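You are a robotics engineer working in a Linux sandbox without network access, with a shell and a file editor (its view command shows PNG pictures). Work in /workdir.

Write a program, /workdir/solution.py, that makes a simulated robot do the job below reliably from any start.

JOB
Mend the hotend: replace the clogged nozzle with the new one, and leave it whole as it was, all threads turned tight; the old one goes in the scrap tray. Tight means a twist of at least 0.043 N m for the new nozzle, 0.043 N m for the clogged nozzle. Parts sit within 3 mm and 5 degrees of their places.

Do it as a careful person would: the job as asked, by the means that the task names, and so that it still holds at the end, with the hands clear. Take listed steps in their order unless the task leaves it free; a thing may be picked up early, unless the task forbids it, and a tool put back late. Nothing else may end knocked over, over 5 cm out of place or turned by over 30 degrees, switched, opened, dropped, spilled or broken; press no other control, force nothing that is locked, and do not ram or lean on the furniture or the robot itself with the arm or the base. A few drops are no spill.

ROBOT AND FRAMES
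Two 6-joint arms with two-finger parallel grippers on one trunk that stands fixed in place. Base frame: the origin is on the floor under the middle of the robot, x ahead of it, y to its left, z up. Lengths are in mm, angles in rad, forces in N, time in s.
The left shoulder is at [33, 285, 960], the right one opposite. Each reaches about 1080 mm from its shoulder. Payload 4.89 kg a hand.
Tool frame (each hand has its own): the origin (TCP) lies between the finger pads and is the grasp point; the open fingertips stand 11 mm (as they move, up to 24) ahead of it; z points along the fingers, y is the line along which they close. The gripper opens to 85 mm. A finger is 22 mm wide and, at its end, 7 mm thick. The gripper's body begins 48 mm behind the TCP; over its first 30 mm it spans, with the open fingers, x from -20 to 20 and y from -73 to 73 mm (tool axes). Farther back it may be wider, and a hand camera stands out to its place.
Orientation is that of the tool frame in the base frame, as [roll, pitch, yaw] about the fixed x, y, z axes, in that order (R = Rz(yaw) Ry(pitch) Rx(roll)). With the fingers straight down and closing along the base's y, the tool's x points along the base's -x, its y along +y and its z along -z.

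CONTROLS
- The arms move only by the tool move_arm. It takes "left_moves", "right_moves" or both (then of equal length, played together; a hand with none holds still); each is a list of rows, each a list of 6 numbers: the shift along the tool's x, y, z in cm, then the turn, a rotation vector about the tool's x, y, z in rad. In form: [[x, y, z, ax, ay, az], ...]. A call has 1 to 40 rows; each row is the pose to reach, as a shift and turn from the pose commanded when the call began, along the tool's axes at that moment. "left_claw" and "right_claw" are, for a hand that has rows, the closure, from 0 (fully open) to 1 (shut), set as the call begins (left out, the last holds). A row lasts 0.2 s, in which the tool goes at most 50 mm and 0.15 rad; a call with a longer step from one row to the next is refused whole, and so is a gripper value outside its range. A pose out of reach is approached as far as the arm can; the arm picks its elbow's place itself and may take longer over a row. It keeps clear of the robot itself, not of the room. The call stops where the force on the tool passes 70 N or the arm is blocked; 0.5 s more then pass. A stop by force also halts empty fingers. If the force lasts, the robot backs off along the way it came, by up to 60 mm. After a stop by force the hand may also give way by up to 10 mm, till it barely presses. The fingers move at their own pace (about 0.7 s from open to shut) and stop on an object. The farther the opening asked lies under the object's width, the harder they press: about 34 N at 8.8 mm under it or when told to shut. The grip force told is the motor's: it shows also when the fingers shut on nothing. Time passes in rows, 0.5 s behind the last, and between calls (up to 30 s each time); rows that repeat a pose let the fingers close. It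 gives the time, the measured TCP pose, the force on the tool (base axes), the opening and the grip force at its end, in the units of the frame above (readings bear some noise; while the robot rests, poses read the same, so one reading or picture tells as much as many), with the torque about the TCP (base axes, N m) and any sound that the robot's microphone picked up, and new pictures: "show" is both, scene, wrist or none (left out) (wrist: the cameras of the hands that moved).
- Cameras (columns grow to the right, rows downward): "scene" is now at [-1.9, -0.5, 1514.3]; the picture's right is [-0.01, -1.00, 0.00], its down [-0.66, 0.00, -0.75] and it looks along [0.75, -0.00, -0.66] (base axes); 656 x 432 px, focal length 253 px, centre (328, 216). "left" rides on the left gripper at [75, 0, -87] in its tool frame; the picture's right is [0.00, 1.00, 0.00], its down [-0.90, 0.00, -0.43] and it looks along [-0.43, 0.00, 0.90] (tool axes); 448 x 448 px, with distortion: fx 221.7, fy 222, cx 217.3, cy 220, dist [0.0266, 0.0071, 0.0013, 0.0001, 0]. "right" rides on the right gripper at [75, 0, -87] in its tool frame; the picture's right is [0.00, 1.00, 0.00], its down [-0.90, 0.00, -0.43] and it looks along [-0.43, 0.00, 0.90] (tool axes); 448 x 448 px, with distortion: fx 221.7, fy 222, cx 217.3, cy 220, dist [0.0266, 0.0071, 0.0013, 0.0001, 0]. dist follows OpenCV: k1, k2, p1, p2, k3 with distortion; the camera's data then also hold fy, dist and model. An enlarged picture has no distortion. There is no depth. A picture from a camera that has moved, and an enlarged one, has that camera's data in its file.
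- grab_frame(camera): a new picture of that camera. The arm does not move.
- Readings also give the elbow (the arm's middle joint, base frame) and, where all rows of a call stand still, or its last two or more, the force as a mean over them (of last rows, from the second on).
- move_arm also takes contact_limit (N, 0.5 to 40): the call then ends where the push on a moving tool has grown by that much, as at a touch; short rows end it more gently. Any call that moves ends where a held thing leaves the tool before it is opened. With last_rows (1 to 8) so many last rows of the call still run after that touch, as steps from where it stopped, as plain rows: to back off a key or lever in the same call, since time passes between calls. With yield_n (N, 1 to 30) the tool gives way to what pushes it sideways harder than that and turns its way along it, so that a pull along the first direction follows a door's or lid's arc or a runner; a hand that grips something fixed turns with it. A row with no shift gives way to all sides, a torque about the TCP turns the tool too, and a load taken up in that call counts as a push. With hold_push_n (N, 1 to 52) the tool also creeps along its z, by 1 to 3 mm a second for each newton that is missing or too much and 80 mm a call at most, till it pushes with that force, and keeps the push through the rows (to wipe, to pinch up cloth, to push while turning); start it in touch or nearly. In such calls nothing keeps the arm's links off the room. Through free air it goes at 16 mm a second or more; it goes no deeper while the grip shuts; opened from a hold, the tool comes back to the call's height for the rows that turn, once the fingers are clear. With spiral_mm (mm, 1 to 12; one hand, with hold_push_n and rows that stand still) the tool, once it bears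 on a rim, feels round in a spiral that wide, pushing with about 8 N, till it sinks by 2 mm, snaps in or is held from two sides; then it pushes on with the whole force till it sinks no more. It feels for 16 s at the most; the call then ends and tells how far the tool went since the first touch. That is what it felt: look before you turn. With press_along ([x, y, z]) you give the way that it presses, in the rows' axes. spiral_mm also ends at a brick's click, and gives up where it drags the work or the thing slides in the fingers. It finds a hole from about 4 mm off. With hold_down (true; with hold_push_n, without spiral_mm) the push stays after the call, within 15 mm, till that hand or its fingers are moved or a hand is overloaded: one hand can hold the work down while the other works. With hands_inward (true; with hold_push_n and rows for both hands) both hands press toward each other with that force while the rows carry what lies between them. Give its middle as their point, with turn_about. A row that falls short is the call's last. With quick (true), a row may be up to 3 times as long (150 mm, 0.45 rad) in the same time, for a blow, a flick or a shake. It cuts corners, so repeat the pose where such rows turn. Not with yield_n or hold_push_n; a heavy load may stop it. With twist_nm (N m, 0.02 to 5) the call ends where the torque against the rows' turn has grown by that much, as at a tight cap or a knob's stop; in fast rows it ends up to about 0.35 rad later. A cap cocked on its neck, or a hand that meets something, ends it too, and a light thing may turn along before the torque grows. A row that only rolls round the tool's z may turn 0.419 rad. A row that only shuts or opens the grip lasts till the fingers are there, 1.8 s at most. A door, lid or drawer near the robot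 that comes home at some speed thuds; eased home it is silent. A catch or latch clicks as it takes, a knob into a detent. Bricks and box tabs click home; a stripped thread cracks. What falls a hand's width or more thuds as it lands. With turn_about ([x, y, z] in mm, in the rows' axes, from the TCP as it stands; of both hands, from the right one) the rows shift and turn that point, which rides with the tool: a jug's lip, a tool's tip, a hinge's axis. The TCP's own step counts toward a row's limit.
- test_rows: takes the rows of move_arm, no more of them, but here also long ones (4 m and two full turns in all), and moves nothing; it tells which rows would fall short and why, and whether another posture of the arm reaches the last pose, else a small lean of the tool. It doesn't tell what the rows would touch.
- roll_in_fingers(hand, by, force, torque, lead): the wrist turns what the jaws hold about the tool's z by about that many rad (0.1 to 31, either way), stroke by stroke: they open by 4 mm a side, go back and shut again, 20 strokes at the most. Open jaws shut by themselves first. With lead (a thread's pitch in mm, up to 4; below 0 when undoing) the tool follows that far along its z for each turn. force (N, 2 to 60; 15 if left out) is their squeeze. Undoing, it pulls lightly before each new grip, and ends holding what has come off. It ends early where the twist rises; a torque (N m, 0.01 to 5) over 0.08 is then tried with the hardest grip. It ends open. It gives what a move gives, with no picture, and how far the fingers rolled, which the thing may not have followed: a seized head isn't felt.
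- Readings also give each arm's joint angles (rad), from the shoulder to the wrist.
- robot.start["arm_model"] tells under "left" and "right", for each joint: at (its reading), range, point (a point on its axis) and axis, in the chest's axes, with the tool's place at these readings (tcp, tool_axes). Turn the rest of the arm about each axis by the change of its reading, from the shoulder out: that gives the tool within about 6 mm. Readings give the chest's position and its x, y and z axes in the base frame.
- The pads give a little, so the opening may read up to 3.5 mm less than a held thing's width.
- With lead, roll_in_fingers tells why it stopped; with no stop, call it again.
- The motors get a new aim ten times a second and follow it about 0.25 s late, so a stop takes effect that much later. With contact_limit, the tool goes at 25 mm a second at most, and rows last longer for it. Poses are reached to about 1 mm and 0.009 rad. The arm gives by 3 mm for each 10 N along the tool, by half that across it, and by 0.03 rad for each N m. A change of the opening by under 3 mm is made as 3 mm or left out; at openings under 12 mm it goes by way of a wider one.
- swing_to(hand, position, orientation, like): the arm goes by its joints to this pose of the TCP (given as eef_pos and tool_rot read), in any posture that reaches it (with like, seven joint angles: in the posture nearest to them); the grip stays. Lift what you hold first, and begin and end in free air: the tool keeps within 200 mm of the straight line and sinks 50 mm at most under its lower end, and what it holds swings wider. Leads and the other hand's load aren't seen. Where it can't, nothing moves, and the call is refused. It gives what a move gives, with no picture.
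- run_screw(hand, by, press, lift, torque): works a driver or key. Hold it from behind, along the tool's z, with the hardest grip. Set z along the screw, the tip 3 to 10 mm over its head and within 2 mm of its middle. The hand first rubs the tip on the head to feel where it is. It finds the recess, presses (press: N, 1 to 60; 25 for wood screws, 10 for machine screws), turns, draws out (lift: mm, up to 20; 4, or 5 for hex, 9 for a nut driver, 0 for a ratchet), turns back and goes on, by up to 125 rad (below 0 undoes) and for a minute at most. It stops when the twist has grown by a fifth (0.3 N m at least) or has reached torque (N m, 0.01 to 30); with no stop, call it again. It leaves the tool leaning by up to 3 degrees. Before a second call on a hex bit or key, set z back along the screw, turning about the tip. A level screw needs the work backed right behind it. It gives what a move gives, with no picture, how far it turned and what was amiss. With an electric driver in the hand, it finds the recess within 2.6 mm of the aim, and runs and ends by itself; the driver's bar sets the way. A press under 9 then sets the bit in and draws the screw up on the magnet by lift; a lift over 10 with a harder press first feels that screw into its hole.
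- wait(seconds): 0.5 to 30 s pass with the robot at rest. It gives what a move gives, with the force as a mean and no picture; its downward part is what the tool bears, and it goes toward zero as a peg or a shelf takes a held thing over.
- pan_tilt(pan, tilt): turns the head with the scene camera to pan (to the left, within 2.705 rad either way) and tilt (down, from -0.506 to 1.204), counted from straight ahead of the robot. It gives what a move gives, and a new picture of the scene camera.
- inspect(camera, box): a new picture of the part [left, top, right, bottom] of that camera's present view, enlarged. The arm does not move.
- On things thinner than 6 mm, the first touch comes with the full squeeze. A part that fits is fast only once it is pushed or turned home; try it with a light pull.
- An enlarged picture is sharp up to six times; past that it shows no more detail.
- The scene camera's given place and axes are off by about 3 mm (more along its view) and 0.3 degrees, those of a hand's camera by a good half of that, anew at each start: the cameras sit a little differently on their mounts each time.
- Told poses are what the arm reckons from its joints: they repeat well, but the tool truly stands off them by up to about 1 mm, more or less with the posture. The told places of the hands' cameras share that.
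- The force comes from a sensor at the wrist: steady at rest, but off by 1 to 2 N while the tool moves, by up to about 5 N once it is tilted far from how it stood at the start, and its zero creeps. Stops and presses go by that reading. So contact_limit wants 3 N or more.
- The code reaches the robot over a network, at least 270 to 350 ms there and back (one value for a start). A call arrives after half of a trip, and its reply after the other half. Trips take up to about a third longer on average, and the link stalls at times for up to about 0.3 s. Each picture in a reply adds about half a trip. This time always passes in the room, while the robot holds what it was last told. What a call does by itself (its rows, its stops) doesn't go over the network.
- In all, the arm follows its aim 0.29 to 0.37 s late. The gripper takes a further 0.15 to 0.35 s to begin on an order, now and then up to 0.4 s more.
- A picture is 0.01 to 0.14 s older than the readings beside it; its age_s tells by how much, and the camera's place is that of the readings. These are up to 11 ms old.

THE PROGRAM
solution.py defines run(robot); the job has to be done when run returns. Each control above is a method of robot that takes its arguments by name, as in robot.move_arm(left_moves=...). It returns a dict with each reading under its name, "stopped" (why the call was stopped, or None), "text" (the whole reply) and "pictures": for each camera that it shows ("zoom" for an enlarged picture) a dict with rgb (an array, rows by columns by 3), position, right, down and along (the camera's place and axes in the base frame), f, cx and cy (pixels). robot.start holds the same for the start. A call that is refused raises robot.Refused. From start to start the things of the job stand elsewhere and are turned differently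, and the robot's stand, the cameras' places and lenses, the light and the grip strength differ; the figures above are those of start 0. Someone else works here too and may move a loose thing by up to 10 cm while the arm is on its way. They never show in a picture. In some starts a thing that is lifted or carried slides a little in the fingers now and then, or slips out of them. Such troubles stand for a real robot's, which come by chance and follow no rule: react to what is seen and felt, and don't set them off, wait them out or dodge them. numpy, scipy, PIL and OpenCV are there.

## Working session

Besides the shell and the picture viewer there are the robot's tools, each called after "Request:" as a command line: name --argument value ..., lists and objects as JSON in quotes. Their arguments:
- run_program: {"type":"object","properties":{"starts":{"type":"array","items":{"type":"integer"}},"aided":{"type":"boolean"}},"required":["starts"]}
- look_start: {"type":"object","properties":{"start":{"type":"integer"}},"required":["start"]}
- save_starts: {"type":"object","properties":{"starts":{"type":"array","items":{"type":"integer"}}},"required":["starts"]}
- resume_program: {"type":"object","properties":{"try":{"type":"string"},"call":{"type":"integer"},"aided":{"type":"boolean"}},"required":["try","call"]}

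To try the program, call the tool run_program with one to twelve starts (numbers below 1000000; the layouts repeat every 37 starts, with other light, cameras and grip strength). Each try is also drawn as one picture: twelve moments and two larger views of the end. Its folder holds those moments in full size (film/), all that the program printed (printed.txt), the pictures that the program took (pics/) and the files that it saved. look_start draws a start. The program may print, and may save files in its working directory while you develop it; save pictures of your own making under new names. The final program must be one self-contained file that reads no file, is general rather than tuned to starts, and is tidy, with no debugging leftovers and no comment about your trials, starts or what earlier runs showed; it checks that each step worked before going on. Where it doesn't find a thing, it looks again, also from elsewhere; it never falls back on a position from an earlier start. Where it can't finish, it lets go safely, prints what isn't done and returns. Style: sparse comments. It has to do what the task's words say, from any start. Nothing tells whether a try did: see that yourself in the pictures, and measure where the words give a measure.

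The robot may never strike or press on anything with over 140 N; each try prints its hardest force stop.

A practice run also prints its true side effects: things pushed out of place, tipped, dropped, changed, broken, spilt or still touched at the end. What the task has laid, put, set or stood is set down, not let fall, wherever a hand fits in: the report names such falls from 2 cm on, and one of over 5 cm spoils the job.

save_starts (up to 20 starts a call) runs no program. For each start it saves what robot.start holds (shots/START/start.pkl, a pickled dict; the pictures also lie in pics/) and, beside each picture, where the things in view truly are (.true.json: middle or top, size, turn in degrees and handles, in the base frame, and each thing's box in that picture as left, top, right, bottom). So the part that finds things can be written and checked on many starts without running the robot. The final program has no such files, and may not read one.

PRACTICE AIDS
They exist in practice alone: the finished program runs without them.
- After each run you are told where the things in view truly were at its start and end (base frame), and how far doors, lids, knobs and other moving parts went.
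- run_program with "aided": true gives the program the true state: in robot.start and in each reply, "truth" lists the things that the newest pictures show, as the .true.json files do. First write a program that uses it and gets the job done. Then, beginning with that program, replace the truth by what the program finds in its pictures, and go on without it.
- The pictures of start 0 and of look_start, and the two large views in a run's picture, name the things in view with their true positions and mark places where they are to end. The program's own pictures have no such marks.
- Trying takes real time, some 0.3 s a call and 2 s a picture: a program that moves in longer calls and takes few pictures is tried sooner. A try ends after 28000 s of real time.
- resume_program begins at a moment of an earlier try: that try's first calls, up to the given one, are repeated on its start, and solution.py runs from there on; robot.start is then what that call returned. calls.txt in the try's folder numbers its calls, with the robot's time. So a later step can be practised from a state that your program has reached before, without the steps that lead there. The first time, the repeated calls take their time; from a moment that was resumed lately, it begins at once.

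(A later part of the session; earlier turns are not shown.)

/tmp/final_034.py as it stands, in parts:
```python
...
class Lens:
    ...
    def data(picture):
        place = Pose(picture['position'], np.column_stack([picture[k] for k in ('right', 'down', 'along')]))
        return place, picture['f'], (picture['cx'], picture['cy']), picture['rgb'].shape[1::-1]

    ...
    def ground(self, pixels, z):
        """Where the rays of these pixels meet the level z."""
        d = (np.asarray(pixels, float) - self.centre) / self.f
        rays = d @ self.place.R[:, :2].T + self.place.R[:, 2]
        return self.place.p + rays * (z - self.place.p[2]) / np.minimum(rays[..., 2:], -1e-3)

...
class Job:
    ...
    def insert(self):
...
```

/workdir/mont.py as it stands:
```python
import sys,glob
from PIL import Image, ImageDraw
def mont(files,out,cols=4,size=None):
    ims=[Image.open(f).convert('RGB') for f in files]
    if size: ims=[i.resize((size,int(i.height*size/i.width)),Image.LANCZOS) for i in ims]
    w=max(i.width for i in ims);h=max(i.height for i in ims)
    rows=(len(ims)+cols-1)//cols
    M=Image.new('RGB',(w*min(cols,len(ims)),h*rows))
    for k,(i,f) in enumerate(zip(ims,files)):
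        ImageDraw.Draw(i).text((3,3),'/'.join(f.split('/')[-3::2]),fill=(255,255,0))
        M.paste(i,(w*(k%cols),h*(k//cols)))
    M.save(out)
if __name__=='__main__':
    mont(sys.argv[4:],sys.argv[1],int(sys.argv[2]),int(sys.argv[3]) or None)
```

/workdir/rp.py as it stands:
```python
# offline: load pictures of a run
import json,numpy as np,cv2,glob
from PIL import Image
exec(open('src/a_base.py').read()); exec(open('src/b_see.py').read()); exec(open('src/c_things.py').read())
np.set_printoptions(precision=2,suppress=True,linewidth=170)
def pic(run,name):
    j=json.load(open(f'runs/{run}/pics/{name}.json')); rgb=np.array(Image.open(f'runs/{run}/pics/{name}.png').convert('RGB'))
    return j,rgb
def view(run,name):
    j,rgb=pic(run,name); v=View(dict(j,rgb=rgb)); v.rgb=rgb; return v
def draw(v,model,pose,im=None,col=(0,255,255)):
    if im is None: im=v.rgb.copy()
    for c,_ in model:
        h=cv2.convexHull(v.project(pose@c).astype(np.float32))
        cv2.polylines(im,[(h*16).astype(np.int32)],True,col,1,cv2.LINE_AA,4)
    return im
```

```bash
cd /workdir; cat > /tmp/t11.py <<'E'
import sys,os; sys.path.insert(0,'/workdir'); os.chdir('/workdir')
from rp import *
T={330:(897,-105),331:(895,-38),332:(928,-155),333:(943,-156),335:(906,-3),336:(882,-27),337:(904,-209),338:(894,-82),339:(850,-148),340:(949,-227),341:(929,-236),342:(904,-242)}
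A=[];B=[]
for s,t in T.items():
    run=f'034_start{s}'; Z=sorted(os.path.basename(f)[:-4] for f in glob.glob(f'runs/{run}/pics/*_zoom.png')); best=None
    for z in Z:
        j,rgb=pic(run,z); L=Lens(*Lens.data(dict(j,rgb=rgb)))
        if np.linalg.norm(L.ground(L.size/2,750)[:2]-t)<35: best=z
    A.append(f'runs/{run}/pics/{best}.png'); B.append(f'runs/{run}/pics/{Z[-1]}.png')
print(*A[:6],*B[:6],*A[6:],*B[6:])
E
python3 mont.py /tmp/m34.png 6 230 $(python3 /tmp/t11.py)
```

```text
(no output)
```

View /tmp/m34.png

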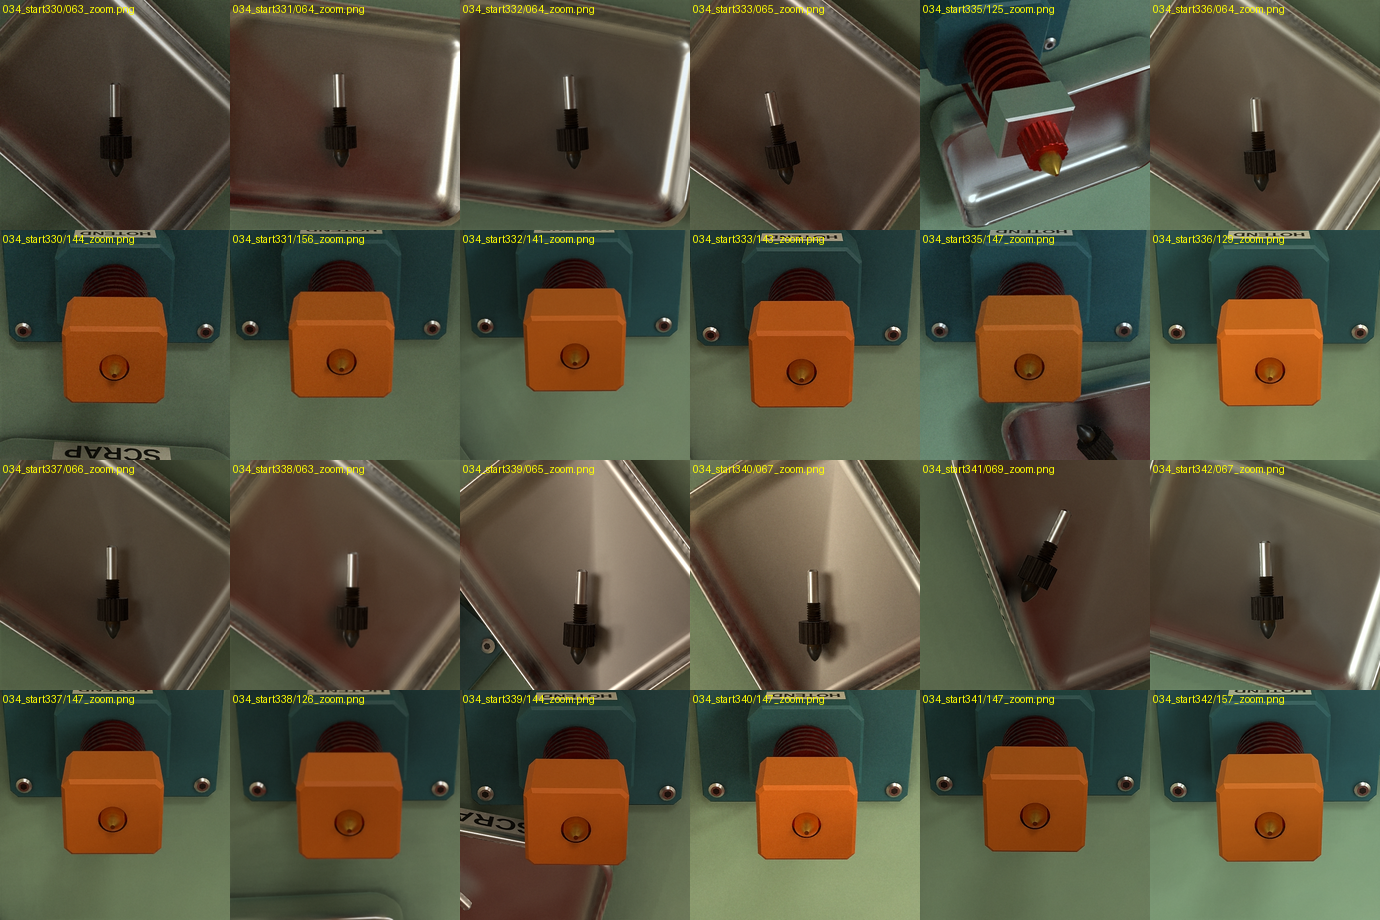

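Request:
run_program --starts '[343,344,345,346,347,348,349,350,351,352,353,354]'

```text
start 343: the program ran to its end; ended at 527 s after 115 calls; force stops 0; side effects: none; picture: runs/035_start343/film.png
truly, at the start (base frame, mm): new nozzle middle [685.0, 85.0, 746.0], turned -22.0 degrees; silicone sock middle [823.0, -52.0, 811.0], turned -90.0 degrees; scrap top [922.0, -40.0, 744.0], turned 20.0 degrees; bearing pack middle [783.0, -302.0, 748.0], turned -6.0 degrees; brown mailer left inner wall middle [784.0, -400.0, 741.0], turned to 0.0 degrees (shut 90.0, open 0.0); brown mailer left front ear middle [704.0, -474.0, 741.0], turned to -0.0 degrees (shut 90.0, open 0.0); brown mailer left wall top middle [784.0, -432.0, 741.0], turned to 0.0 degrees (shut 90.0, open 0.0); brown mailer left outer wall middle [784.0, -464.0, 741.0], turned to -0.0 degrees (shut 90.0, open 0.0); brown mailer left back ear middle [864.0, -474.0, 741.0], turned to 0.0 degrees (shut 90.0, open 0.0); brown mailer front wall middle [703.0, -582.0, 741.0], turned to 0.0 degrees (shut 90.0, open 0.0)
truly, at the end (base frame, mm): new nozzle middle [823.0, -52.0, 807.0], turned -146.0 degrees; silicone sock middle [823.0, -52.0, 811.0], turned -90.0 degrees; clogged nozzle middle [909.0, -50.0, 751.0], turned 131.0 degrees; scrap top [922.0, -40.0, 744.0], turned 20.0 degrees; brown mailer front wall middle [703.0, -582.0, 741.0], turned to 0.0 degrees (shut 90.0, open 0.0); brown mailer left front ear middle [704.0, -474.0, 741.0], turned to -0.0 degrees (shut 90.0, open 0.0); brown mailer right front ear middle [704.0, -690.0, 741.0], turned to -0.0 degrees (shut 90.0, open 0.0); brown mailer middle [784.0, -582.0, 741.0], turned -90.0 degrees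; brown mailer left outer wall middle [784.0, -464.0, 741.0], turned to -0.0 degrees (shut 90.0, open 0.0); brown mailer right outer wall middle [784.0, -700.0, 741.0], turned to -0.0 degrees (shut 90.0, open 0.0); brown mailer left wall top middle [784.0, -432.0, 741.0], turned to 0.0 degrees (shut 90.0, open 0.0); brown mailer right wall top middle [784.0, -732.0, 741.0], turned to 0.0 degrees (shut 90.0, open 0.0); brown mailer left inner wall middle [784.0, -400.0, 741.0], turned to 0.0 degrees (shut 90.0, open 0.0)
truly, parts that move: brown mailer left inner wall turns from 90 (shut) to 0 (open) degrees: 0 at the start, 0 to 0 on the way, 0 at the end; brown mailer left front ear turns from 90 (shut) to 0 (open) degrees: -0 at the start, -0 to -0 on the way, -0 at the end; brown mailer left wall top turns from 90 (shut) to 0 (open) degrees: 0 at the start, 0 to 0 on the way, 0 at the end; brown mailer left outer wall turns from 90 (shut) to 0 (open) degrees: -0 at the start, -0 to -0 on the way, -0 at the end; brown mailer left back ear turns from 90 (shut) to 0 (open) degrees: 0 at the start, 0 to 0 on the way, 0 at the end; brown mailer front wall turns from 90 (shut) to 0 (open) degrees: 0 at the start, 0 to 0 on the way, 0 at the end; brown mailer right front ear turns from 90 (shut) to 0 (open) degrees: -0 at the start, -0 to -0 on the way, -0 at the end; brown mailer right outer wall turns from 90 (shut) to 0 (open) degrees: -0 at the start, -0 to -0 on the way, -0 at the end
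put_sock_on: the sock was not taken
The hotend is mended.

start 344: the program ran to its end; ended at 560 s after 126 calls; force stops 0; side effects: none; picture: runs/035_start344/film.png
truly, at the start (base frame, mm): new nozzle middle [672.0, -193.0, 746.0], turned -178.0 degrees; silicone sock middle [773.0, -152.0, 811.0], turned -90.0 degrees; scrap top [881.0, -236.0, 744.0], turned 102.0 degrees; bearing pack middle [733.0, -402.0, 748.0], turned -6.0 degrees; brown mailer left inner wall middle [734.0, -500.0, 741.0], turned to 0.0 degrees (shut 90.0, open 0.0); brown mailer left wall top middle [734.0, -532.0, 741.0], turned to 0.0 degrees (shut 90.0, open 0.0); brown mailer left front ear middle [654.0, -574.0, 741.0], turned to -0.0 degrees (shut 90.0, open 0.0); brown mailer left outer wall middle [734.0, -564.0, 741.0], turned to -0.0 degrees (shut 90.0, open 0.0); brown mailer left back ear middle [814.0, -574.0, 741.0], turned to 0.0 degrees (shut 90.0, open 0.0); brown mailer front wall middle [653.0, -682.0, 741.0], turned to 0.0 degrees (shut 90.0, open 0.0); brown mailer middle [734.0, -682.0, 741.0], turned -90.0 degrees; brown mailer left lid wing middle [896.0, -584.0, 741.0], turned to 0.0 degrees (shut 90.0, open 0.0); brown mailer back wall middle [816.0, -682.0, 741.0], turned to -0.0 degrees (shut 90.0, open 0.0); scrap tray middle [881.0, -236.0, 751.0], turned 102.0 degrees
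truly, at the end (base frame, mm): new nozzle middle [773.0, -152.0, 807.0], turned -48.0 degrees; silicone sock middle [773.0, -152.0, 811.0], turned -90.0 degrees; scrap top [881.0, -236.0, 744.0], turned 102.0 degrees; brown mailer left front ear middle [654.0, -574.0, 741.0], turned to -0.0 degrees (shut 90.0, open 0.0); brown mailer front wall middle [653.0, -682.0, 741.0], turned to 0.0 degrees (shut 90.0, open 0.0); brown mailer left outer wall middle [734.0, -564.0, 741.0], turned to -0.0 degrees (shut 90.0, open 0.0); brown mailer left wall top middle [734.0, -532.0, 741.0], turned to 0.0 degrees (shut 90.0, open 0.0); brown mailer left inner wall middle [734.0, -500.0, 741.0], turned to 0.0 degrees (shut 90.0, open 0.0); brown mailer middle [734.0, -682.0, 741.0], turned -90.0 degrees; brown mailer right front ear middle [654.0, -790.0, 741.0], turned to -0.0 degrees (shut 90.0, open 0.0); bearing pack middle [733.0, -402.0, 748.0], turned -6.0 degrees; brown mailer left back ear middle [814.0, -574.0, 741.0], turned to 0.0 degrees (shut 90.0, open 0.0); brown mailer right outer wall middle [734.0, -800.0, 741.0], turned to -0.0 degrees (shut 90.0, open 0.0)
truly, parts that move: brown mailer left inner wall turns from 90 (shut) to 0 (open) degrees: 0 at the start, 0 to 0 on the way, 0 at the end; brown mailer left wall top turns from 90 (shut) to 0 (open) degrees: 0 at the start, 0 to 0 on the way, 0 at the end; brown mailer left front ear turns from 90 (shut) to 0 (open) degrees: -0 at the start, -0 to -0 on the way, -0 at the end; brown mailer left outer wall turns from 90 (shut) to 0 (open) degrees: -0 at the start, -0 to -0 on the way, -0 at the end; brown mailer left back ear turns from 90 (shut) to 0 (open) degrees: 0 at the start, 0 to 0 on the way,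 0 at the end; brown mailer front wall turns from 90 (shut) to 0 (open) degrees: 0 at the start, 0 to 0 on the way, 0 at the end; brown mailer left lid wing turns from 90 (shut) to 0 (open) degrees: 0 at the start, 0 to 0 on the way, 0 at the end; brown mailer back wall turns from 90 (shut) to 0 (open) degrees: -0 at the start, -0 to -0 on the way, -0 at the end
The hotend is mended.

start 345: the program ran to its end; ended at 515 s after 112 calls; force stops 0; side effects: none; picture: runs/035_start345/film.png
truly, at the start (base frame, mm): new nozzle middle [636.0, -180.0, 746.0], turned 122.0 degrees; silicone sock middle [773.0, -202.0, 811.0], turned -90.0 degrees; scrap top [850.0, -300.0, 744.0], turned -65.0 degrees; bearing pack middle [733.0, -452.0, 748.0], turned -6.0 degrees; brown mailer left inner wall middle [734.0, -550.0, 741.0], turned to 0.0 degrees (shut 90.0, open 0.0); brown mailer left front ear middle [654.0, -624.0, 741.0], turned to -0.0 degrees (shut 90.0, open 0.0); brown mailer left wall top middle [734.0, -582.0, 741.0], turned to 0.0 degrees (shut 90.0, open 0.0)
truly, at the end (base frame, mm): new nozzle middle [773.0, -202.0, 807.0], turned -143.0 degrees; silicone sock middle [773.0, -202.0, 811.0], turned -90.0 degrees; scrap top [850.0, -300.0, 744.0], turned -65.0 degrees; brown mailer left front ear middle [654.0, -624.0, 741.0], turned to -0.0 degrees (shut 90.0, open 0.0); brown mailer front wall middle [653.0, -732.0, 741.0], turned to 0.0 degrees (shut 90.0, open 0.0); brown mailer left wall top middle [734.0, -582.0, 741.0], turned to 0.0 degrees (shut 90.0, open 0.0); brown mailer left inner wall middle [734.0, -550.0, 741.0], turned to 0.0 degrees (shut 90.0, open 0.0); brown mailer left outer wall middle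 [734.0, -614.0, 741.0], turned to -0.0 degrees (shut 90.0, open 0.0); bearing pack middle [733.0, -452.0, 748.0], turned -6.0 degrees; brown mailer middle [734.0, -732.0, 741.0], turned -90.0 degrees; brown mailer right front ear middle [654.0, -840.0, 741.0], turned to -0.0 degrees (shut 90.0, open 0.0); brown mailer left back ear middle [814.0, -624.0, 741.0], turned to 0.0 degrees (shut 90.0, open 0.0)
truly, parts that move: brown mailer left inner wall turns from 90 (shut) to 0 (open) degrees: 0 at the start, 0 to 0 on the way, 0 at the end; brown mailer left front ear turns from 90 (shut) to 0 (open) degrees: -0 at the start, -0 to -0 on the way, -0 at the end; brown mailer left wall top turns from 90 (shut) to 0 (open) degrees: 0 at the start, 0 to 0 on the way, 0 at the end; brown mailer front wall turns from 90 (shut) to 0 (open) degrees: 0 at the start, 0 to 0 on the way, 0 at the end; brown mailer left outer wall turns from 90 (shut) to 0 (open) degrees: -0 at the start, -0 to -0 on the way, -0 at the end; brown mailer right front ear turns from 90 (shut) to 0 (open) degrees: -0 at the start, -0 to -0 on the way, -0 at the end; brown mailer left back ear turns from 90 (shut) to 0 (open) degrees: 0 at the start, 0 to 0 on the way, 0 at the end; tape hook slides from 0 (shut) to 500 (open) mm: -0 at the start, -0 to -0 on the way, -0 at the end
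put_sock_on: the sock was not taken
The hotend is mended.

start 346: the program ran to its end; ended at 552 s after 121 calls; force stops 0; side effects: none; picture: runs/035_start346/film.png
truly, at the start (base frame, mm): new nozzle middle [786.0, -46.0, 747.0], turned -136.0 degrees; silicone sock middle [823.0, -52.0, 811.0], turned -90.0 degrees; scrap top [937.0, 81.0, 744.0], turned 156.0 degrees; bearing pack middle [783.0, -302.0, 748.0], turned -6.0 degrees; brown mailer left inner wall middle [784.0, -400.0, 741.0], turned to 0.0 degrees (shut 90.0, open 0.0); brown mailer left front ear middle [704.0, -474.0, 741.0], turned to -0.0 degrees (shut 90.0, open 0.0); brown mailer left wall top middle [784.0, -432.0, 741.0], turned to 0.0 degrees (shut 90.0, open 0.0); brown mailer left outer wall middle [784.0, -464.0, 741.0], turned to -0.0 degrees (shut 90.0, open 0.0)
truly, at the end (base frame, mm): new nozzle middle [823.0, -52.0, 807.0], turned -111.0 degrees; silicone sock middle [823.0, -52.0, 811.0], turned -90.0 degrees; scrap top [937.0, 81.0, 744.0], turned 156.0 degrees; brown mailer front wall middle [703.0, -582.0, 741.0], turned to 0.0 degrees (shut 90.0, open 0.0); brown mailer left front ear middle [704.0, -474.0, 741.0], turned to -0.0 degrees (shut 90.0, open 0.0); brown mailer right front ear middle [704.0, -690.0, 741.0], turned to -0.0 degrees (shut 90.0, open 0.0); brown mailer middle [784.0, -582.0, 741.0], turned -90.0 degrees; brown mailer left outer wall middle [784.0, -464.0, 741.0], turned to -0.0 degrees (shut 90.0, open 0.0); brown mailer right outer wall middle [784.0, -700.0, 741.0], turned to -0.0 degrees (shut 90.0, open 0.0); brown mailer left wall top middle [784.0, -432.0, 741.0], turned to 0.0 degrees (shut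 90.0, open 0.0); brown mailer right wall top middle [784.0, -732.0, 741.0], turned to 0.0 degrees (shut 90.0, open 0.0); brown mailer left inner wall middle [784.0, -400.0, 741.0], turned to 0.0 degrees (shut 90.0, open 0.0)
truly, parts that move: brown mailer left inner wall turns from 90 (shut) to 0 (open) degrees: 0 at the start, 0 to 0 on the way, 0 at the end; brown mailer left front ear turns from 90 (shut) to 0 (open) degrees: -0 at the start, -0 to -0 on the way, -0 at the end; brown mailer left wall top turns from 90 (shut) to 0 (open) degrees: 0 at the start, 0 to 0 on the way, 0 at the end; brown mailer left outer wall turns from 90 (shut) to 0 (open) degrees: -0 at the start, -0 to -0 on the way, -0 at the end; brown mailer front wall turns from 90 (shut) to 0 (open) degrees: 0 at the start, 0 to 0 on the way, 0 at the end; brown mailer right front ear turns from 90 (shut) to 0 (open) degrees: -0 at the start, -0 to -0 on the way, -0 at the end; brown mailer right outer wall turns from 90 (shut) to 0 (open) degrees: -0 at the start, -0 to -0 on the way, -0 at the end; brown mailer right wall top turns from 90 (shut) to 0 (open) degrees: 0 at the start, 0 to 0 on the way, 0 at the end
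The hotend is mended.

start 347: the program ran to its end; ended at 486 s after 101 calls; force stops 0; side effects: none; picture: runs/035_start347/film.png
truly, at the start (base frame, mm): new nozzle middle [928.0, -189.0, 746.0], turned 47.0 degrees; silicone sock middle [823.0, -152.0, 811.0], turned -90.0 degrees; scrap top [942.0, -341.0, 744.0], turned -93.0 degrees; bearing pack middle [783.0, -402.0, 748.0], turned -6.0 degrees; brown mailer left front ear middle [704.0, -574.0, 741.0], turned to -0.0 degrees (shut 90.0, open 0.0); brown mailer left inner wall middle [784.0, -500.0, 741.0], turned to 0.0 degrees (shut 90.0, open 0.0); brown mailer left wall top middle [784.0, -532.0, 741.0], turned to 0.0 degrees (shut 90.0, open 0.0); brown mailer left outer wall middle [784.0, -564.0, 741.0], turned to -0.0 degrees (shut 90.0, open 0.0); brown mailer front wall middle [703.0, -682.0, 741.0], turned to 0.0 degrees (shut 90.0, open 0.0)
truly, at the end (base frame, mm): new nozzle middle [823.0, -152.0, 807.0], turned -139.0 degrees; silicone sock middle [823.0, -152.0, 811.0], turned -90.0 degrees; clogged nozzle middle [927.0, -333.0, 750.0], turned -43.0 degrees; scrap top [942.0, -341.0, 744.0], turned -93.0 degrees; brown mailer left front ear middle [704.0, -574.0, 741.0], turned to -0.0 degrees (shut 90.0, open 0.0); brown mailer front wall middle [703.0, -682.0, 741.0], turned to 0.0 degrees (shut 90.0, open 0.0); brown mailer left outer wall middle [784.0, -564.0, 741.0], turned to -0.0 degrees (shut 90.0, open 0.0); brown mailer left wall top middle [784.0, -532.0, 741.0], turned to 0.0 degrees (shut 90.0, open 0.0); brown mailer left inner wall middle [784.0, -500.0, 741.0], turned to 0.0 degrees (shut 90.0, open 0.0); brown mailer right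 front ear middle [704.0, -790.0, 741.0], turned to -0.0 degrees (shut 90.0, open 0.0); brown mailer middle [784.0, -682.0, 741.0], turned -90.0 degrees; bearing pack middle [783.0, -402.0, 748.0], turned -6.0 degrees
truly, parts that move: brown mailer left front ear turns from 90 (shut) to 0 (open) degrees: -0 at the start, -0 to -0 on the way, -0 at the end; brown mailer left inner wall turns from 90 (shut) to 0 (open) degrees: 0 at the start, 0 to 0 on the way, 0 at the end; brown mailer left wall top turns from 90 (shut) to 0 (open) degrees: 0 at the start, 0 to 0 on the way, 0 at the end; brown mailer left outer wall turns from 90 (shut) to 0 (open) degrees: -0 at the start, -0 to -0 on the way, -0 at the end; brown mailer front wall turns from 90 (shut) to 0 (open) degrees: 0 at the start, 0 to 0 on the way, 0 at the end; brown mailer right front ear turns from 90 (shut) to 0 (open) degrees: -0 at the start, -0 to -0 on the way, -0 at the end; brown mailer left back ear turns from 90 (shut) to 0 (open) degrees: 0 at the start, 0 to 0 on the way, 0 at the end; brown mailer left lid wing turns from 90 (shut) to 0 (open) degrees: 0 at the start, 0 to 0 on the way, 0 at the end
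The hotend is mended.

start 348: the program ran to its end; ended at 538 s after 119 calls; force stops 0; side effects: none; picture: runs/035_start348/film.png
truly, at the start (base frame, mm): new nozzle middle [934.0, -191.0, 746.0], turned -132.0 degrees; silicone sock middle [823.0, -152.0, 811.0], turned -90.0 degrees; scrap top [888.0, -360.0, 744.0], turned -77.0 degrees; brown mailer left front ear middle [704.0, -574.0, 741.0], turned to -0.0 degrees (shut 90.0, open 0.0); bearing pack middle [783.0, -402.0, 748.0], turned -6.0 degrees; brown mailer left inner wall middle [784.0, -500.0, 741.0], turned to 0.0 degrees (shut 90.0, open 0.0); brown mailer left wall top middle [784.0, -532.0, 741.0], turned to 0.0 degrees (shut 90.0, open 0.0); brown mailer left outer wall middle [784.0, -564.0, 741.0], turned to -0.0 degrees (shut 90.0, open 0.0); brown mailer front wall middle [703.0, -682.0, 741.0], turned to 0.0 degrees (shut 90.0, open 0.0); scrap tray middle [888.0, -360.0, 751.0], turned -77.0 degrees
truly, at the end (base frame, mm): new nozzle middle [823.0, -152.0, 807.0], turned 153.0 degrees; silicone sock middle [823.0, -152.0, 811.0], turned -90.0 degrees; clogged nozzle middle [881.0, -365.0, 751.0], turned 112.0 degrees; scrap top [888.0, -360.0, 744.0], turned -77.0 degrees; brown mailer left front ear middle [704.0, -574.0, 741.0], turned to -0.0 degrees (shut 90.0, open 0.0); brown mailer front wall middle [703.0, -682.0, 741.0], turned to 0.0 degrees (shut 90.0, open 0.0); brown mailer left outer wall middle [784.0, -564.0, 741.0], turned to -0.0 degrees (shut 90.0, open 0.0); brown mailer left wall top middle [784.0, -532.0, 741.0], turned to 0.0 degrees (shut 90.0, open 0.0); brown mailer left inner wall middle [784.0, -500.0, 741.0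], turned to 0.0 degrees (shut 90.0, open 0.0); brown mailer right front ear middle [704.0, -790.0, 741.0], turned to -0.0 degrees (shut 90.0, open 0.0); brown mailer middle [784.0, -682.0, 741.0], turned -90.0 degrees; bearing pack middle [783.0, -402.0, 748.0], turned -6.0 degrees
truly, parts that move: brown mailer left front ear turns from 90 (shut) to 0 (open) degrees: -0 at the start, -0 to -0 on the way, -0 at the end; brown mailer left inner wall turns from 90 (shut) to 0 (open) degrees: 0 at the start, 0 to 0 on the way, 0 at the end; brown mailer left wall top turns from 90 (shut) to 0 (open) degrees: 0 at the start, 0 to 0 on the way, 0 at the end; brown mailer left outer wall turns from 90 (shut) to 0 (open) degrees: -0 at the start, -0 to -0 on the way, -0 at the end; brown mailer front wall turns from 90 (shut) to 0 (open) degrees: 0 at the start, 0 to 0 on the way, 0 at the end; brown mailer right front ear turns from 90 (shut) to 0 (open) degrees: -0 at the start, -0 to -0 on the way, -0 at the end; brown mailer left back ear turns from 90 (shut) to 0 (open) degrees: 0 at the start, 0 to 0 on the way, 0 at the end; brown mailer left lid wing turns from 90 (shut) to 0 (open) degrees: 0 at the start, 0 to 0 on the way, 0 at the end
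The hotend is mended.

start 349: the program ran to its end; ended at 550 s after 117 calls; force stops 0; side effects: none; picture: runs/035_start349/film.png
truly, at the start (base frame, mm): new nozzle middle [929.0, 8.0, 746.0], turned -146.0 degrees; silicone sock middle [823.0, -52.0, 811.0], turned -90.0 degrees; scrap top [865.0, -179.0, 744.0], turned -75.0 degrees; bearing pack middle [783.0, -302.0, 748.0], turned -6.0 degrees; brown mailer left inner wall middle [784.0, -400.0, 741.0], turned to 0.0 degrees (shut 90.0, open 0.0); brown mailer left front ear middle [704.0, -474.0, 741.0], turned to -0.0 degrees (shut 90.0, open 0.0); brown mailer left wall top middle [784.0, -432.0, 741.0], turned to 0.0 degrees (shut 90.0, open 0.0); brown mailer left outer wall middle [784.0, -464.0, 741.0], turned to -0.0 degrees (shut 90.0, open 0.0); scrap tray middle [865.0, -179.0, 751.0], turned -75.0 degrees; brown mailer left back ear middle [864.0, -474.0, 741.0], turned to 0.0 degrees (shut 90.0, open 0.0); brown mailer front wall middle [703.0, -582.0, 741.0], turned to 0.0 degrees (shut 90.0, open 0.0)
truly, at the end (base frame, mm): new nozzle middle [823.0, -52.0, 807.0], turned -157.0 degrees; silicone sock middle [823.0, -52.0, 811.0], turned -90.0 degrees; scrap top [865.0, -179.0, 744.0], turned -75.0 degrees; brown mailer front wall middle [703.0, -582.0, 741.0], turned to 0.0 degrees (shut 90.0, open 0.0); brown mailer left front ear middle [704.0, -474.0, 741.0], turned to -0.0 degrees (shut 90.0, open 0.0); brown mailer right front ear middle [704.0, -690.0, 741.0], turned to -0.0 degrees (shut 90.0, open 0.0); brown mailer middle [784.0, -582.0, 741.0], turned -90.0 degrees; brown mailer left outer wall middle [784.0, -464.0, 741.0], turned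 to -0.0 degrees (shut 90.0, open 0.0); brown mailer right outer wall middle [784.0, -700.0, 741.0], turned to -0.0 degrees (shut 90.0, open 0.0); brown mailer left wall top middle [784.0, -432.0, 741.0], turned to 0.0 degrees (shut 90.0, open 0.0); brown mailer right wall top middle [784.0, -732.0, 741.0], turned to 0.0 degrees (shut 90.0, open 0.0); brown mailer left inner wall middle [784.0, -400.0, 741.0], turned to 0.0 degrees (shut 90.0, open 0.0)
truly, parts that move: brown mailer left inner wall turns from 90 (shut) to 0 (open) degrees: 0 at the start, 0 to 0 on the way, 0 at the end; brown mailer left front ear turns from 90 (shut) to 0 (open) degrees: -0 at the start, -0 to -0 on the way, -0 at the end; brown mailer left wall top turns from 90 (shut) to 0 (open) degrees: 0 at the start, 0 to 0 on the way, 0 at the end; brown mailer left outer wall turns from 90 (shut) to 0 (open) degrees: -0 at the start, -0 to -0 on the way, -0 at the end; brown mailer left back ear turns from 90 (shut) to 0 (open) degrees: 0 at the start, 0 to 0 on the way, 0 at the end; brown mailer front wall turns from 90 (shut) to 0 (open) degrees: 0 at the start, 0 to 0 on the way, 0 at the end; brown mailer right front ear turns from 90 (shut) to 0 (open) degrees: -0 at the start, -0 to -0 on the way, -0 at the end; brown mailer right outer wall turns from 90 (shut) to 0 (open) degrees: -0 at the start, -0 to -0 on the way, -0 at the end
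The hotend is mended.

start 350: the program ran to its end; ended at 553 s after 118 calls; force stops 0; side effects: none; picture: runs/035_start350/film.png
truly, at the start (base frame, mm): new nozzle middle [701.0, 158.0, 746.0], turned 113.0 degrees; silicone sock middle [773.0, -52.0, 811.0], turned -90.0 degrees; scrap top [897.0, 26.0, 744.0], turned 99.0 degrees; bearing pack middle [733.0, -302.0, 748.0], turned -6.0 degrees; brown mailer left inner wall middle [734.0, -400.0, 741.0], turned to 0.0 degrees (shut 90.0, open 0.0); brown mailer left front ear middle [654.0, -474.0, 741.0], turned to -0.0 degrees (shut 90.0, open 0.0); brown mailer left wall top middle [734.0, -432.0, 741.0], turned to 0.0 degrees (shut 90.0, open 0.0); brown mailer left outer wall middle [734.0, -464.0, 741.0], turned to -0.0 degrees (shut 90.0, open 0.0); brown mailer front wall middle [653.0, -582.0, 741.0], turned to 0.0 degrees (shut 90.0, open 0.0); brown mailer left back ear middle [814.0, -474.0, 741.0], turned to 0.0 degrees (shut 90.0, open 0.0)
truly, at the end (base frame, mm): new nozzle middle [773.0, -52.0, 807.0], turned -87.0 degrees; silicone sock middle [773.0, -52.0, 811.0], turned -90.0 degrees; scrap top [897.0, 26.0, 744.0], turned 99.0 degrees; brown mailer front wall middle [653.0, -582.0, 741.0], turned to 0.0 degrees (shut 90.0, open 0.0); brown mailer left front ear middle [654.0, -474.0, 741.0], turned to -0.0 degrees (shut 90.0, open 0.0); brown mailer right front ear middle [654.0, -690.0, 741.0], turned to -0.0 degrees (shut 90.0, open 0.0); brown mailer middle [734.0, -582.0, 741.0], turned -90.0 degrees; brown mailer left outer wall middle [734.0, -464.0, 741.0], turned to -0.0 degrees (shut 90.0, open 0.0); brown mailer right outer wall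 middle [734.0, -700.0, 741.0], turned to -0.0 degrees (shut 90.0, open 0.0); brown mailer left wall top middle [734.0, -432.0, 741.0], turned to 0.0 degrees (shut 90.0, open 0.0); brown mailer right wall top middle [734.0, -732.0, 741.0], turned to 0.0 degrees (shut 90.0, open 0.0); brown mailer left inner wall middle [734.0, -400.0, 741.0], turned to 0.0 degrees (shut 90.0, open 0.0); brown mailer right inner wall middle [734.0, -764.0, 741.0], turned to 0.0 degrees (shut 90.0, open 0.0); brown mailer back wall middle [816.0, -582.0, 741.0], turned to -0.0 degrees (shut 90.0, open 0.0); brown mailer left back ear middle [814.0, -474.0, 741.0], turned to 0.0 degrees (shut 90.0, open 0.0)
truly, parts that move: brown mailer left inner wall turns from 90 (shut) to 0 (open) degrees: 0 at the start, 0 to 0 on the way, 0 at the end; brown mailer left front ear turns from 90 (shut) to 0 (open) degrees: -0 at the start, -0 to -0 on the way, -0 at the end; brown mailer left wall top turns from 90 (shut) to 0 (open) degrees: 0 at the start, 0 to 0 on the way, 0 at the end; brown mailer left outer wall turns from 90 (shut) to 0 (open) degrees: -0 at the start, -0 to -0 on the way, -0 at the end; brown mailer front wall turns from 90 (shut) to 0 (open) degrees: 0 at the start, 0 to 0 on the way, 0 at the end; brown mailer left back ear turns from 90 (shut) to 0 (open) degrees: 0 at the start, 0 to 0 on the way, 0 at the end; brown mailer right front ear turns from 90 (shut) to 0 (open) degrees: -0 at the start, -0 to -0 on the way, -0 at the end; brown mailer right outer wall turns from 90 (shut) to 0 (open) degrees: -0 at the start, -0 to -0 on the way, -0 at the end
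The hotend is mended.

start 351: the program ran to its end; ended at 546 s after 120 calls; force stops 0; side effects: none; picture: runs/035_start351/film.png
truly, at the start (base frame, mm): new nozzle middle [877.0, 9.0, 746.0], turned -95.0 degrees; silicone sock middle [823.0, -152.0, 811.0], turned -90.0 degrees; scrap top [908.0, -330.0, 744.0], turned -77.0 degrees; bearing pack middle [783.0, -402.0, 748.0], turned -6.0 degrees
truly, at the end (base frame, mm): new nozzle middle [823.0, -152.0, 807.0], turned -96.0 degrees; silicone sock middle [823.0, -152.0, 811.0], turned -90.0 degrees; clogged nozzle middle [904.0, -332.0, 751.0], turned 116.0 degrees; scrap top [908.0, -330.0, 744.0], turned -77.0 degrees; brown mailer left front ear middle [704.0, -574.0, 741.0], turned to -0.0 degrees (shut 90.0, open 0.0); brown mailer front wall middle [703.0, -682.0, 741.0], turned to 0.0 degrees (shut 90.0, open 0.0); brown mailer left outer wall middle [784.0, -564.0, 741.0], turned to -0.0 degrees (shut 90.0, open 0.0); brown mailer left wall top middle [784.0, -532.0, 741.0], turned to 0.0 degrees (shut 90.0, open 0.0); brown mailer left inner wall middle [784.0, -500.0, 741.0], turned to 0.0 degrees (shut 90.0, open 0.0); brown mailer right front ear middle [704.0, -790.0, 741.0], turned to -0.0 degrees (shut 90.0, open 0.0); brown mailer middle [784.0, -682.0, 741.0], turned -90.0 degrees; bearing pack middle [783.0, -402.0, 748.0], turned -6.0 degrees
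truly, parts that move: brown mailer left front ear turns from 90 (shut) to 0 (open) degrees: -0 at the start, -0 to -0 on the way, -0 at the end; brown mailer front wall turns from 90 (shut) to 0 (open) degrees: 0 at the start, 0 to 0 on the way, 0 at the end; brown mailer left outer wall turns from 90 (shut) to 0 (open) degrees: -0 at the start, -0 to -0 on the way, -0 at the end; brown mailer left wall top turns from 90 (shut) to 0 (open) degrees: 0 at the start, 0 to 0 on the way, 0 at the end; brown mailer left inner wall turns from 90 (shut) to 0 (open) degrees: 0 at the start, 0 to 0 on the way, 0 at the end; brown mailer right front ear turns from 90 (shut) to 0 (open) degrees: -0 at the start, -0 to -0 on the way, -0 at the end; brown mailer left back ear turns from 90 (shut) to 0 (open) degrees: 0 at the start, 0 to 0 on the way, 0 at the end; brown mailer left lid wing turns from 90 (shut) to 0 (open) degrees: 0 at the start, 0 to 0 on the way, 0 at the end
The hotend is mended.

start 352: the program ran to its end; ended at 538 s after 117 calls; force stops 0; side effects: none; picture: runs/035_start352/film.png
truly, at the start (base frame, mm): new nozzle middle [840.0, 36.0, 746.0], turned -156.0 degrees; silicone sock middle [773.0, -152.0, 811.0], turned -90.0 degrees; scrap top [839.0, -300.0, 744.0], turned -108.0 degrees; brown mailer left front ear middle [654.0, -574.0, 741.0], turned to -0.0 degrees (shut 90.0, open 0.0); brown mailer left inner wall middle [734.0, -500.0, 741.0], turned to 0.0 degrees (shut 90.0, open 0.0); brown mailer left wall top middle [734.0, -532.0, 741.0], turned to 0.0 degrees (shut 90.0, open 0.0); bearing pack middle [733.0, -402.0, 748.0], turned -6.0 degrees; brown mailer left outer wall middle [734.0, -564.0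, 741.0], turned to -0.0 degrees (shut 90.0, open 0.0); brown mailer front wall middle [653.0, -682.0, 741.0], turned to 0.0 degrees (shut 90.0, open 0.0); brown mailer left back ear middle [814.0, -574.0, 741.0], turned to 0.0 degrees (shut 90.0, open 0.0); brown mailer middle [734.0, -682.0, 741.0], turned -90.0 degrees; brown mailer back wall middle [816.0, -682.0, 741.0], turned to -0.0 degrees (shut 90.0, open 0.0); scrap tray middle [839.0, -300.0, 751.0], turned -108.0 degrees; brown mailer left lid wing middle [896.0, -584.0, 741.0], turned to 0.0 degrees (shut 90.0, open 0.0); brown mailer right front ear middle [654.0, -790.0, 741.0], turned to -0.0 degrees (shut 90.0, open 0.0)
truly, at the end (base frame, mm): new nozzle middle [773.0, -152.0, 807.0], turned 156.0 degrees; silicone sock middle [773.0, -152.0, 811.0], turned -90.0 degrees; scrap top [839.0, -300.0, 744.0], turned -108.0 degrees; brown mailer left front ear middle [654.0, -574.0, 741.0], turned to -0.0 degrees (shut 90.0, open 0.0); brown mailer front wall middle [653.0, -682.0, 741.0], turned to 0.0 degrees (shut 90.0, open 0.0); brown mailer left outer wall middle [734.0, -564.0, 741.0], turned to -0.0 degrees (shut 90.0, open 0.0); brown mailer left wall top middle [734.0, -532.0, 741.0], turned to 0.0 degrees (shut 90.0, open 0.0); brown mailer left inner wall middle [734.0, -500.0, 741.0], turned to 0.0 degrees (shut 90.0, open 0.0); brown mailer middle [734.0, -682.0, 741.0], turned -90.0 degrees; brown mailer right front ear middle [654.0, -790.0, 741.0], turned to -0.0 degrees (shut 90.0, open 0.0); bearing pack middle [733.0, -402.0, 748.0], turned -6.0 degrees; brown mailer left back ear middle [814.0, -574.0, 741.0], turned to 0.0 degrees (shut 90.0, open 0.0); brown mailer right outer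 wall middle [734.0, -800.0, 741.0], turned to -0.0 degrees (shut 90.0, open 0.0); brown mailer back wall middle [816.0, -682.0, 741.0], turned to -0.0 degrees (shut 90.0, open 0.0)
truly, parts that move: brown mailer left front ear turns from 90 (shut) to 0 (open) degrees: -0 at the start, -0 to -0 on the way, -0 at the end; brown mailer left inner wall turns from 90 (shut) to 0 (open) degrees: 0 at the start, 0 to 0 on the way, 0 at the end; brown mailer left wall top turns from 90 (shut) to 0 (open) degrees: 0 at the start, 0 to 0 on the way, 0 at the end; brown mailer left outer wall turns from 90 (shut) to 0 (open) degrees: -0 at the start, -0 to -0 on the way, -0 at the end; brown mailer front wall turns from 90 (shut) to 0 (open) degrees: 0 at the start, 0 to 0 on the way, 0 at the end; brown mailer left back ear turns from 90 (shut) to 0 (open) degrees: 0 at the start, 0 to 0 on the way, 0 at the end; brown mailer back wall turns from 90 (shut) to 0 (open) degrees: -0 at the start, -0 to -0 on the way, -0 at the end; brown mailer left lid wing turns from 90 (shut) to 0 (open) degrees: 0 at the start, 0 to 0 on the way, 0 at the end
The hotend is mended.

start 353: the program ran to its end; ended at 525 s after 118 calls; force stops 0; side effects: none; picture: runs/035_start353/film.png
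truly, at the start (base frame, mm): new nozzle middle [701.0, -39.0, 746.0], turned -80.0 degrees; silicone sock middle [773.0, -102.0, 811.0], turned -90.0 degrees; scrap top [784.0, -224.0, 744.0], turned -87.0 degrees; bearing pack middle [733.0, -352.0, 748.0], turned -6.0 degrees; brown mailer left front ear middle [654.0, -524.0, 741.0], turned to -0.0 degrees (shut 90.0, open 0.0); brown mailer left inner wall middle [734.0, -450.0, 741.0], turned to 0.0 degrees (shut 90.0, open 0.0); brown mailer left wall top middle [734.0, -482.0, 741.0], turned to 0.0 degrees (shut 90.0, open 0.0); brown mailer left outer wall middle [734.0, -514.0, 741.0], turned to -0.0 degrees (shut 90.0, open 0.0); brown mailer front wall middle [653.0, -632.0, 741.0], turned to 0.0 degrees (shut 90.0, open 0.0); brown mailer left back ear middle [814.0, -524.0, 741.0], turned to 0.0 degrees (shut 90.0, open 0.0); scrap tray middle [784.0, -224.0, 751.0], turned -87.0 degrees; brown mailer middle [734.0, -632.0, 741.0], turned -90.0 degrees; brown mailer back wall middle [816.0, -632.0, 741.0], turned to -0.0 degrees (shut 90.0, open 0.0); brown mailer left lid wing middle [896.0, -534.0, 741.0], turned to 0.0 degrees (shut 90.0, open 0.0); brown mailer right front ear middle [654.0, -740.0, 741.0], turned to -0.0 degrees (shut 90.0, open 0.0)
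truly, at the end (base frame, mm): new nozzle middle [773.0, -102.0, 807.0], turned -134.0 degrees; silicone sock middle [773.0, -102.0, 811.0], turned -90.0 degrees; clogged nozzle middle [783.0, -243.0, 751.0], turned -68.0 degrees; scrap top [784.0, -224.0, 744.0], turned -87.0 degrees; brown mailer left front ear middle [654.0, -524.0, 741.0], turned to -0.0 degrees (shut 90.0, open 0.0); brown mailer front wall middle [653.0, -632.0, 741.0], turned to 0.0 degrees (shut 90.0, open 0.0); brown mailer right front ear middle [654.0, -740.0, 741.0], turned to -0.0 degrees (shut 90.0, open 0.0); brown mailer left outer wall middle [734.0, -514.0, 741.0], turned to -0.0 degrees (shut 90.0, open 0.0); brown mailer middle [734.0, -632.0, 741.0], turned -90.0 degrees; brown mailer left wall top middle [734.0, -482.0, 741.0], turned to 0.0 degrees (shut 90.0, open 0.0); brown mailer left inner wall middle [734.0, -450.0, 741.0], turned to 0.0 degrees (shut 90.0, open 0.0); brown mailer right outer wall middle [734.0, -750.0, 741.0], turned to -0.0 degrees (shut 90.0, open 0.0); bearing pack middle [733.0, -352.0, 748.0], turned -6.0 degrees; brown mailer right wall top middle [734.0, -782.0, 741.0], turned to 0.0 degrees (shut 90.0, open 0.0); brown mailer left back ear middle [814.0, -524.0, 741.0], turned to 0.0 degrees (shut 90.0, open 0.0); brown mailer back wall middle [816.0, -632.0, 741.0], turned to -0.0 degrees (shut 90.0, open 0.0)
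truly, parts that move: brown mailer left front ear turns from 90 (shut) to 0 (open) degrees: -0 at the start, -0 to -0 on the way, -0 at the end; brown mailer left inner wall turns from 90 (shut) to 0 (open) degrees: 0 at the start, 0 to 0 on the way, 0 at the end; brown mailer left wall top turns from 90 (shut) to 0 (open) degrees: 0 at the start, 0 to 0 on the way, 0 at the end; brown mailer left outer wall turns from 90 (shut) to 0 (open) degrees: -0 at the start, -0 to -0 on the way, -0 at the end; brown mailer front wall turns from 90 (shut) to 0 (open) degrees: 0 at the start, 0 to 0 on the way, 0 at the end; brown mailer left back ear turns from 90 (shut) to 0 (open) degrees: 0 at the start, 0 to 0 on the way, 0 at the end; brown mailer back wall turns from 90 (shut) to 0 (open) degrees: -0 at the start, -0 to -0 on the way, -0 at the end; brown mailer left lid wing turns from 90 (shut) to 0 (open) degrees: 0 at the start, 0 to 0 on the way, 0 at the end
The hotend is mended.

start 354: the program ran to its end; ended at 534 s after 118 calls; force stops 0; side effects: none; picture: runs/035_start354/film.png
truly, at the start (base frame, mm): new nozzle middle [911.0, -85.0, 746.0], turned 57.0 degrees; silicone sock middle [823.0, -102.0, 811.0], turned -90.0 degrees; scrap top [924.0, 44.0, 744.0], turned 158.0 degrees; bearing pack middle [783.0, -352.0, 748.0], turned -6.0 degrees; brown mailer left inner wall middle [784.0, -450.0, 741.0], turned to 0.0 degrees (shut 90.0, open 0.0); brown mailer left front ear middle [704.0, -524.0, 741.0], turned to -0.0 degrees (shut 90.0, open 0.0); brown mailer left wall top middle [784.0, -482.0, 741.0], turned to 0.0 degrees (shut 90.0, open 0.0); brown mailer left outer wall middle [784.0, -514.0, 741.0],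 turned to -0.0 degrees (shut 90.0, open 0.0); brown mailer left back ear middle [864.0, -524.0, 741.0], turned to 0.0 degrees (shut 90.0, open 0.0); brown mailer front wall middle [703.0, -632.0, 741.0], turned to 0.0 degrees (shut 90.0, open 0.0); brown mailer middle [784.0, -632.0, 741.0], turned -90.0 degrees; brown mailer back wall middle [866.0, -632.0, 741.0], turned to -0.0 degrees (shut 90.0, open 0.0); brown mailer left lid wing middle [946.0, -534.0, 741.0], turned to 0.0 degrees (shut 90.0, open 0.0); brown mailer right front ear middle [704.0, -740.0, 741.0], turned to -0.0 degrees (shut 90.0, open 0.0)
truly, at the end (base frame, mm): new nozzle middle [823.0, -102.0, 807.0], turned 155.0 degrees; silicone sock middle [823.0, -102.0, 811.0], turned -90.0 degrees; scrap top [924.0, 44.0, 744.0], turned 158.0 degrees; brown mailer left front ear middle [704.0, -524.0, 741.0], turned to -0.0 degrees (shut 90.0, open 0.0); brown mailer front wall middle [703.0, -632.0, 741.0], turned to 0.0 degrees (shut 90.0, open 0.0); brown mailer right front ear middle [704.0, -740.0, 741.0], turned to -0.0 degrees (shut 90.0, open 0.0); brown mailer left outer wall middle [784.0, -514.0, 741.0], turned to -0.0 degrees (shut 90.0, open 0.0); brown mailer middle [784.0, -632.0, 741.0], turned -90.0 degrees; brown mailer left wall top middle [784.0, -482.0, 741.0], turned to 0.0 degrees (shut 90.0, open 0.0); brown mailer left inner wall middle [784.0, -450.0, 741.0], turned to 0.0 degrees (shut 90.0, open 0.0); brown mailer right outer wall middle [784.0, -750.0, 741.0], turned to -0.0 degrees (shut 90.0, open 0.0)
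truly, parts that move: brown mailer left inner wall turns from 90 (shut) to 0 (open) degrees: 0 at the start, 0 to 0 on the way, 0 at the end; brown mailer left front ear turns from 90 (shut) to 0 (open) degrees: -0 at the start, -0 to -0 on the way, -0 at the end; brown mailer left wall top turns from 90 (shut) to 0 (open) degrees: 0 at the start, 0 to 0 on the way, 0 at the end; brown mailer left outer wall turns from 90 (shut) to 0 (open) degrees: -0 at the start, -0 to -0 on the way, -0 at the end; brown mailer left back ear turns from 90 (shut) to 0 (open) degrees: 0 at the start, 0 to 0 on the way, 0 at the end; brown mailer front wall turns from 90 (shut) to 0 (open) degrees: 0 at the start, 0 to 0 on the way, 0 at the end; brown mailer back wall turns from 90 (shut) to 0 (open) degrees: -0 at the start, -0 to -0 on the way, -0 at the end; brown mailer left lid wing turns from 90 (shut) to 0 (open) degrees: 0 at the start, 0 to 0 on the way, 0 at the end
The hotend is mended.
```

```bash
cd /workdir && cmp solution.py /tmp/final_034.py && echo same && wc -l solution.py && ls && cat /tmp/t11.py && ls -d */*035* 2>/dev/null | head -30
```

```text
same
1550 solution.py
build.sh
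dl.py
ed.py
kin.py
lg.sh
lib0.py
mont.py
off.py
pics
rp.py
runs
shots
sm.sh
solution.py
src
start0
tr.py
tv.py
zn.py
import sys,os; sys.path.insert(0,'/workdir'); os.chdir('/workdir')
from rp import *
T={330:(897,-105),331:(895,-38),332:(928,-155),333:(943,-156),335:(906,-3),336:(882,-27),337:(904,-209),338:(894,-82),339:(850,-148),340:(949,-227),341:(929,-236),342:(904,-242)}
A=[];B=[]
for s,t in T.items():
    run=f'034_start{s}'; Z=sorted(os.path.basename(f)[:-4] for f in glob.glob(f'runs/{run}/pics/*_zoom.png')); best=None
    for z in Z:
        j,rgb=pic(run,z); L=Lens(*Lens.data(dict(j,rgb=rgb)))
        if np.linalg.norm(L.ground(L.size/2,750)[:2]-t)<35: best=z
    A.append(f'runs/{run}/pics/{best}.png'); B.append(f'runs/{run}/pics/{Z[-1]}.png')
print(*A[:6],*B[:6],*A[6:],*B[6:])
runs/035_start343
runs/035_start344
runs/035_start345
runs/035_start346
runs/035_start347
runs/035_start348
runs/035_start349
runs/035_start350
runs/035_start351
runs/035_start352
runs/035_start353
runs/035_start354
```

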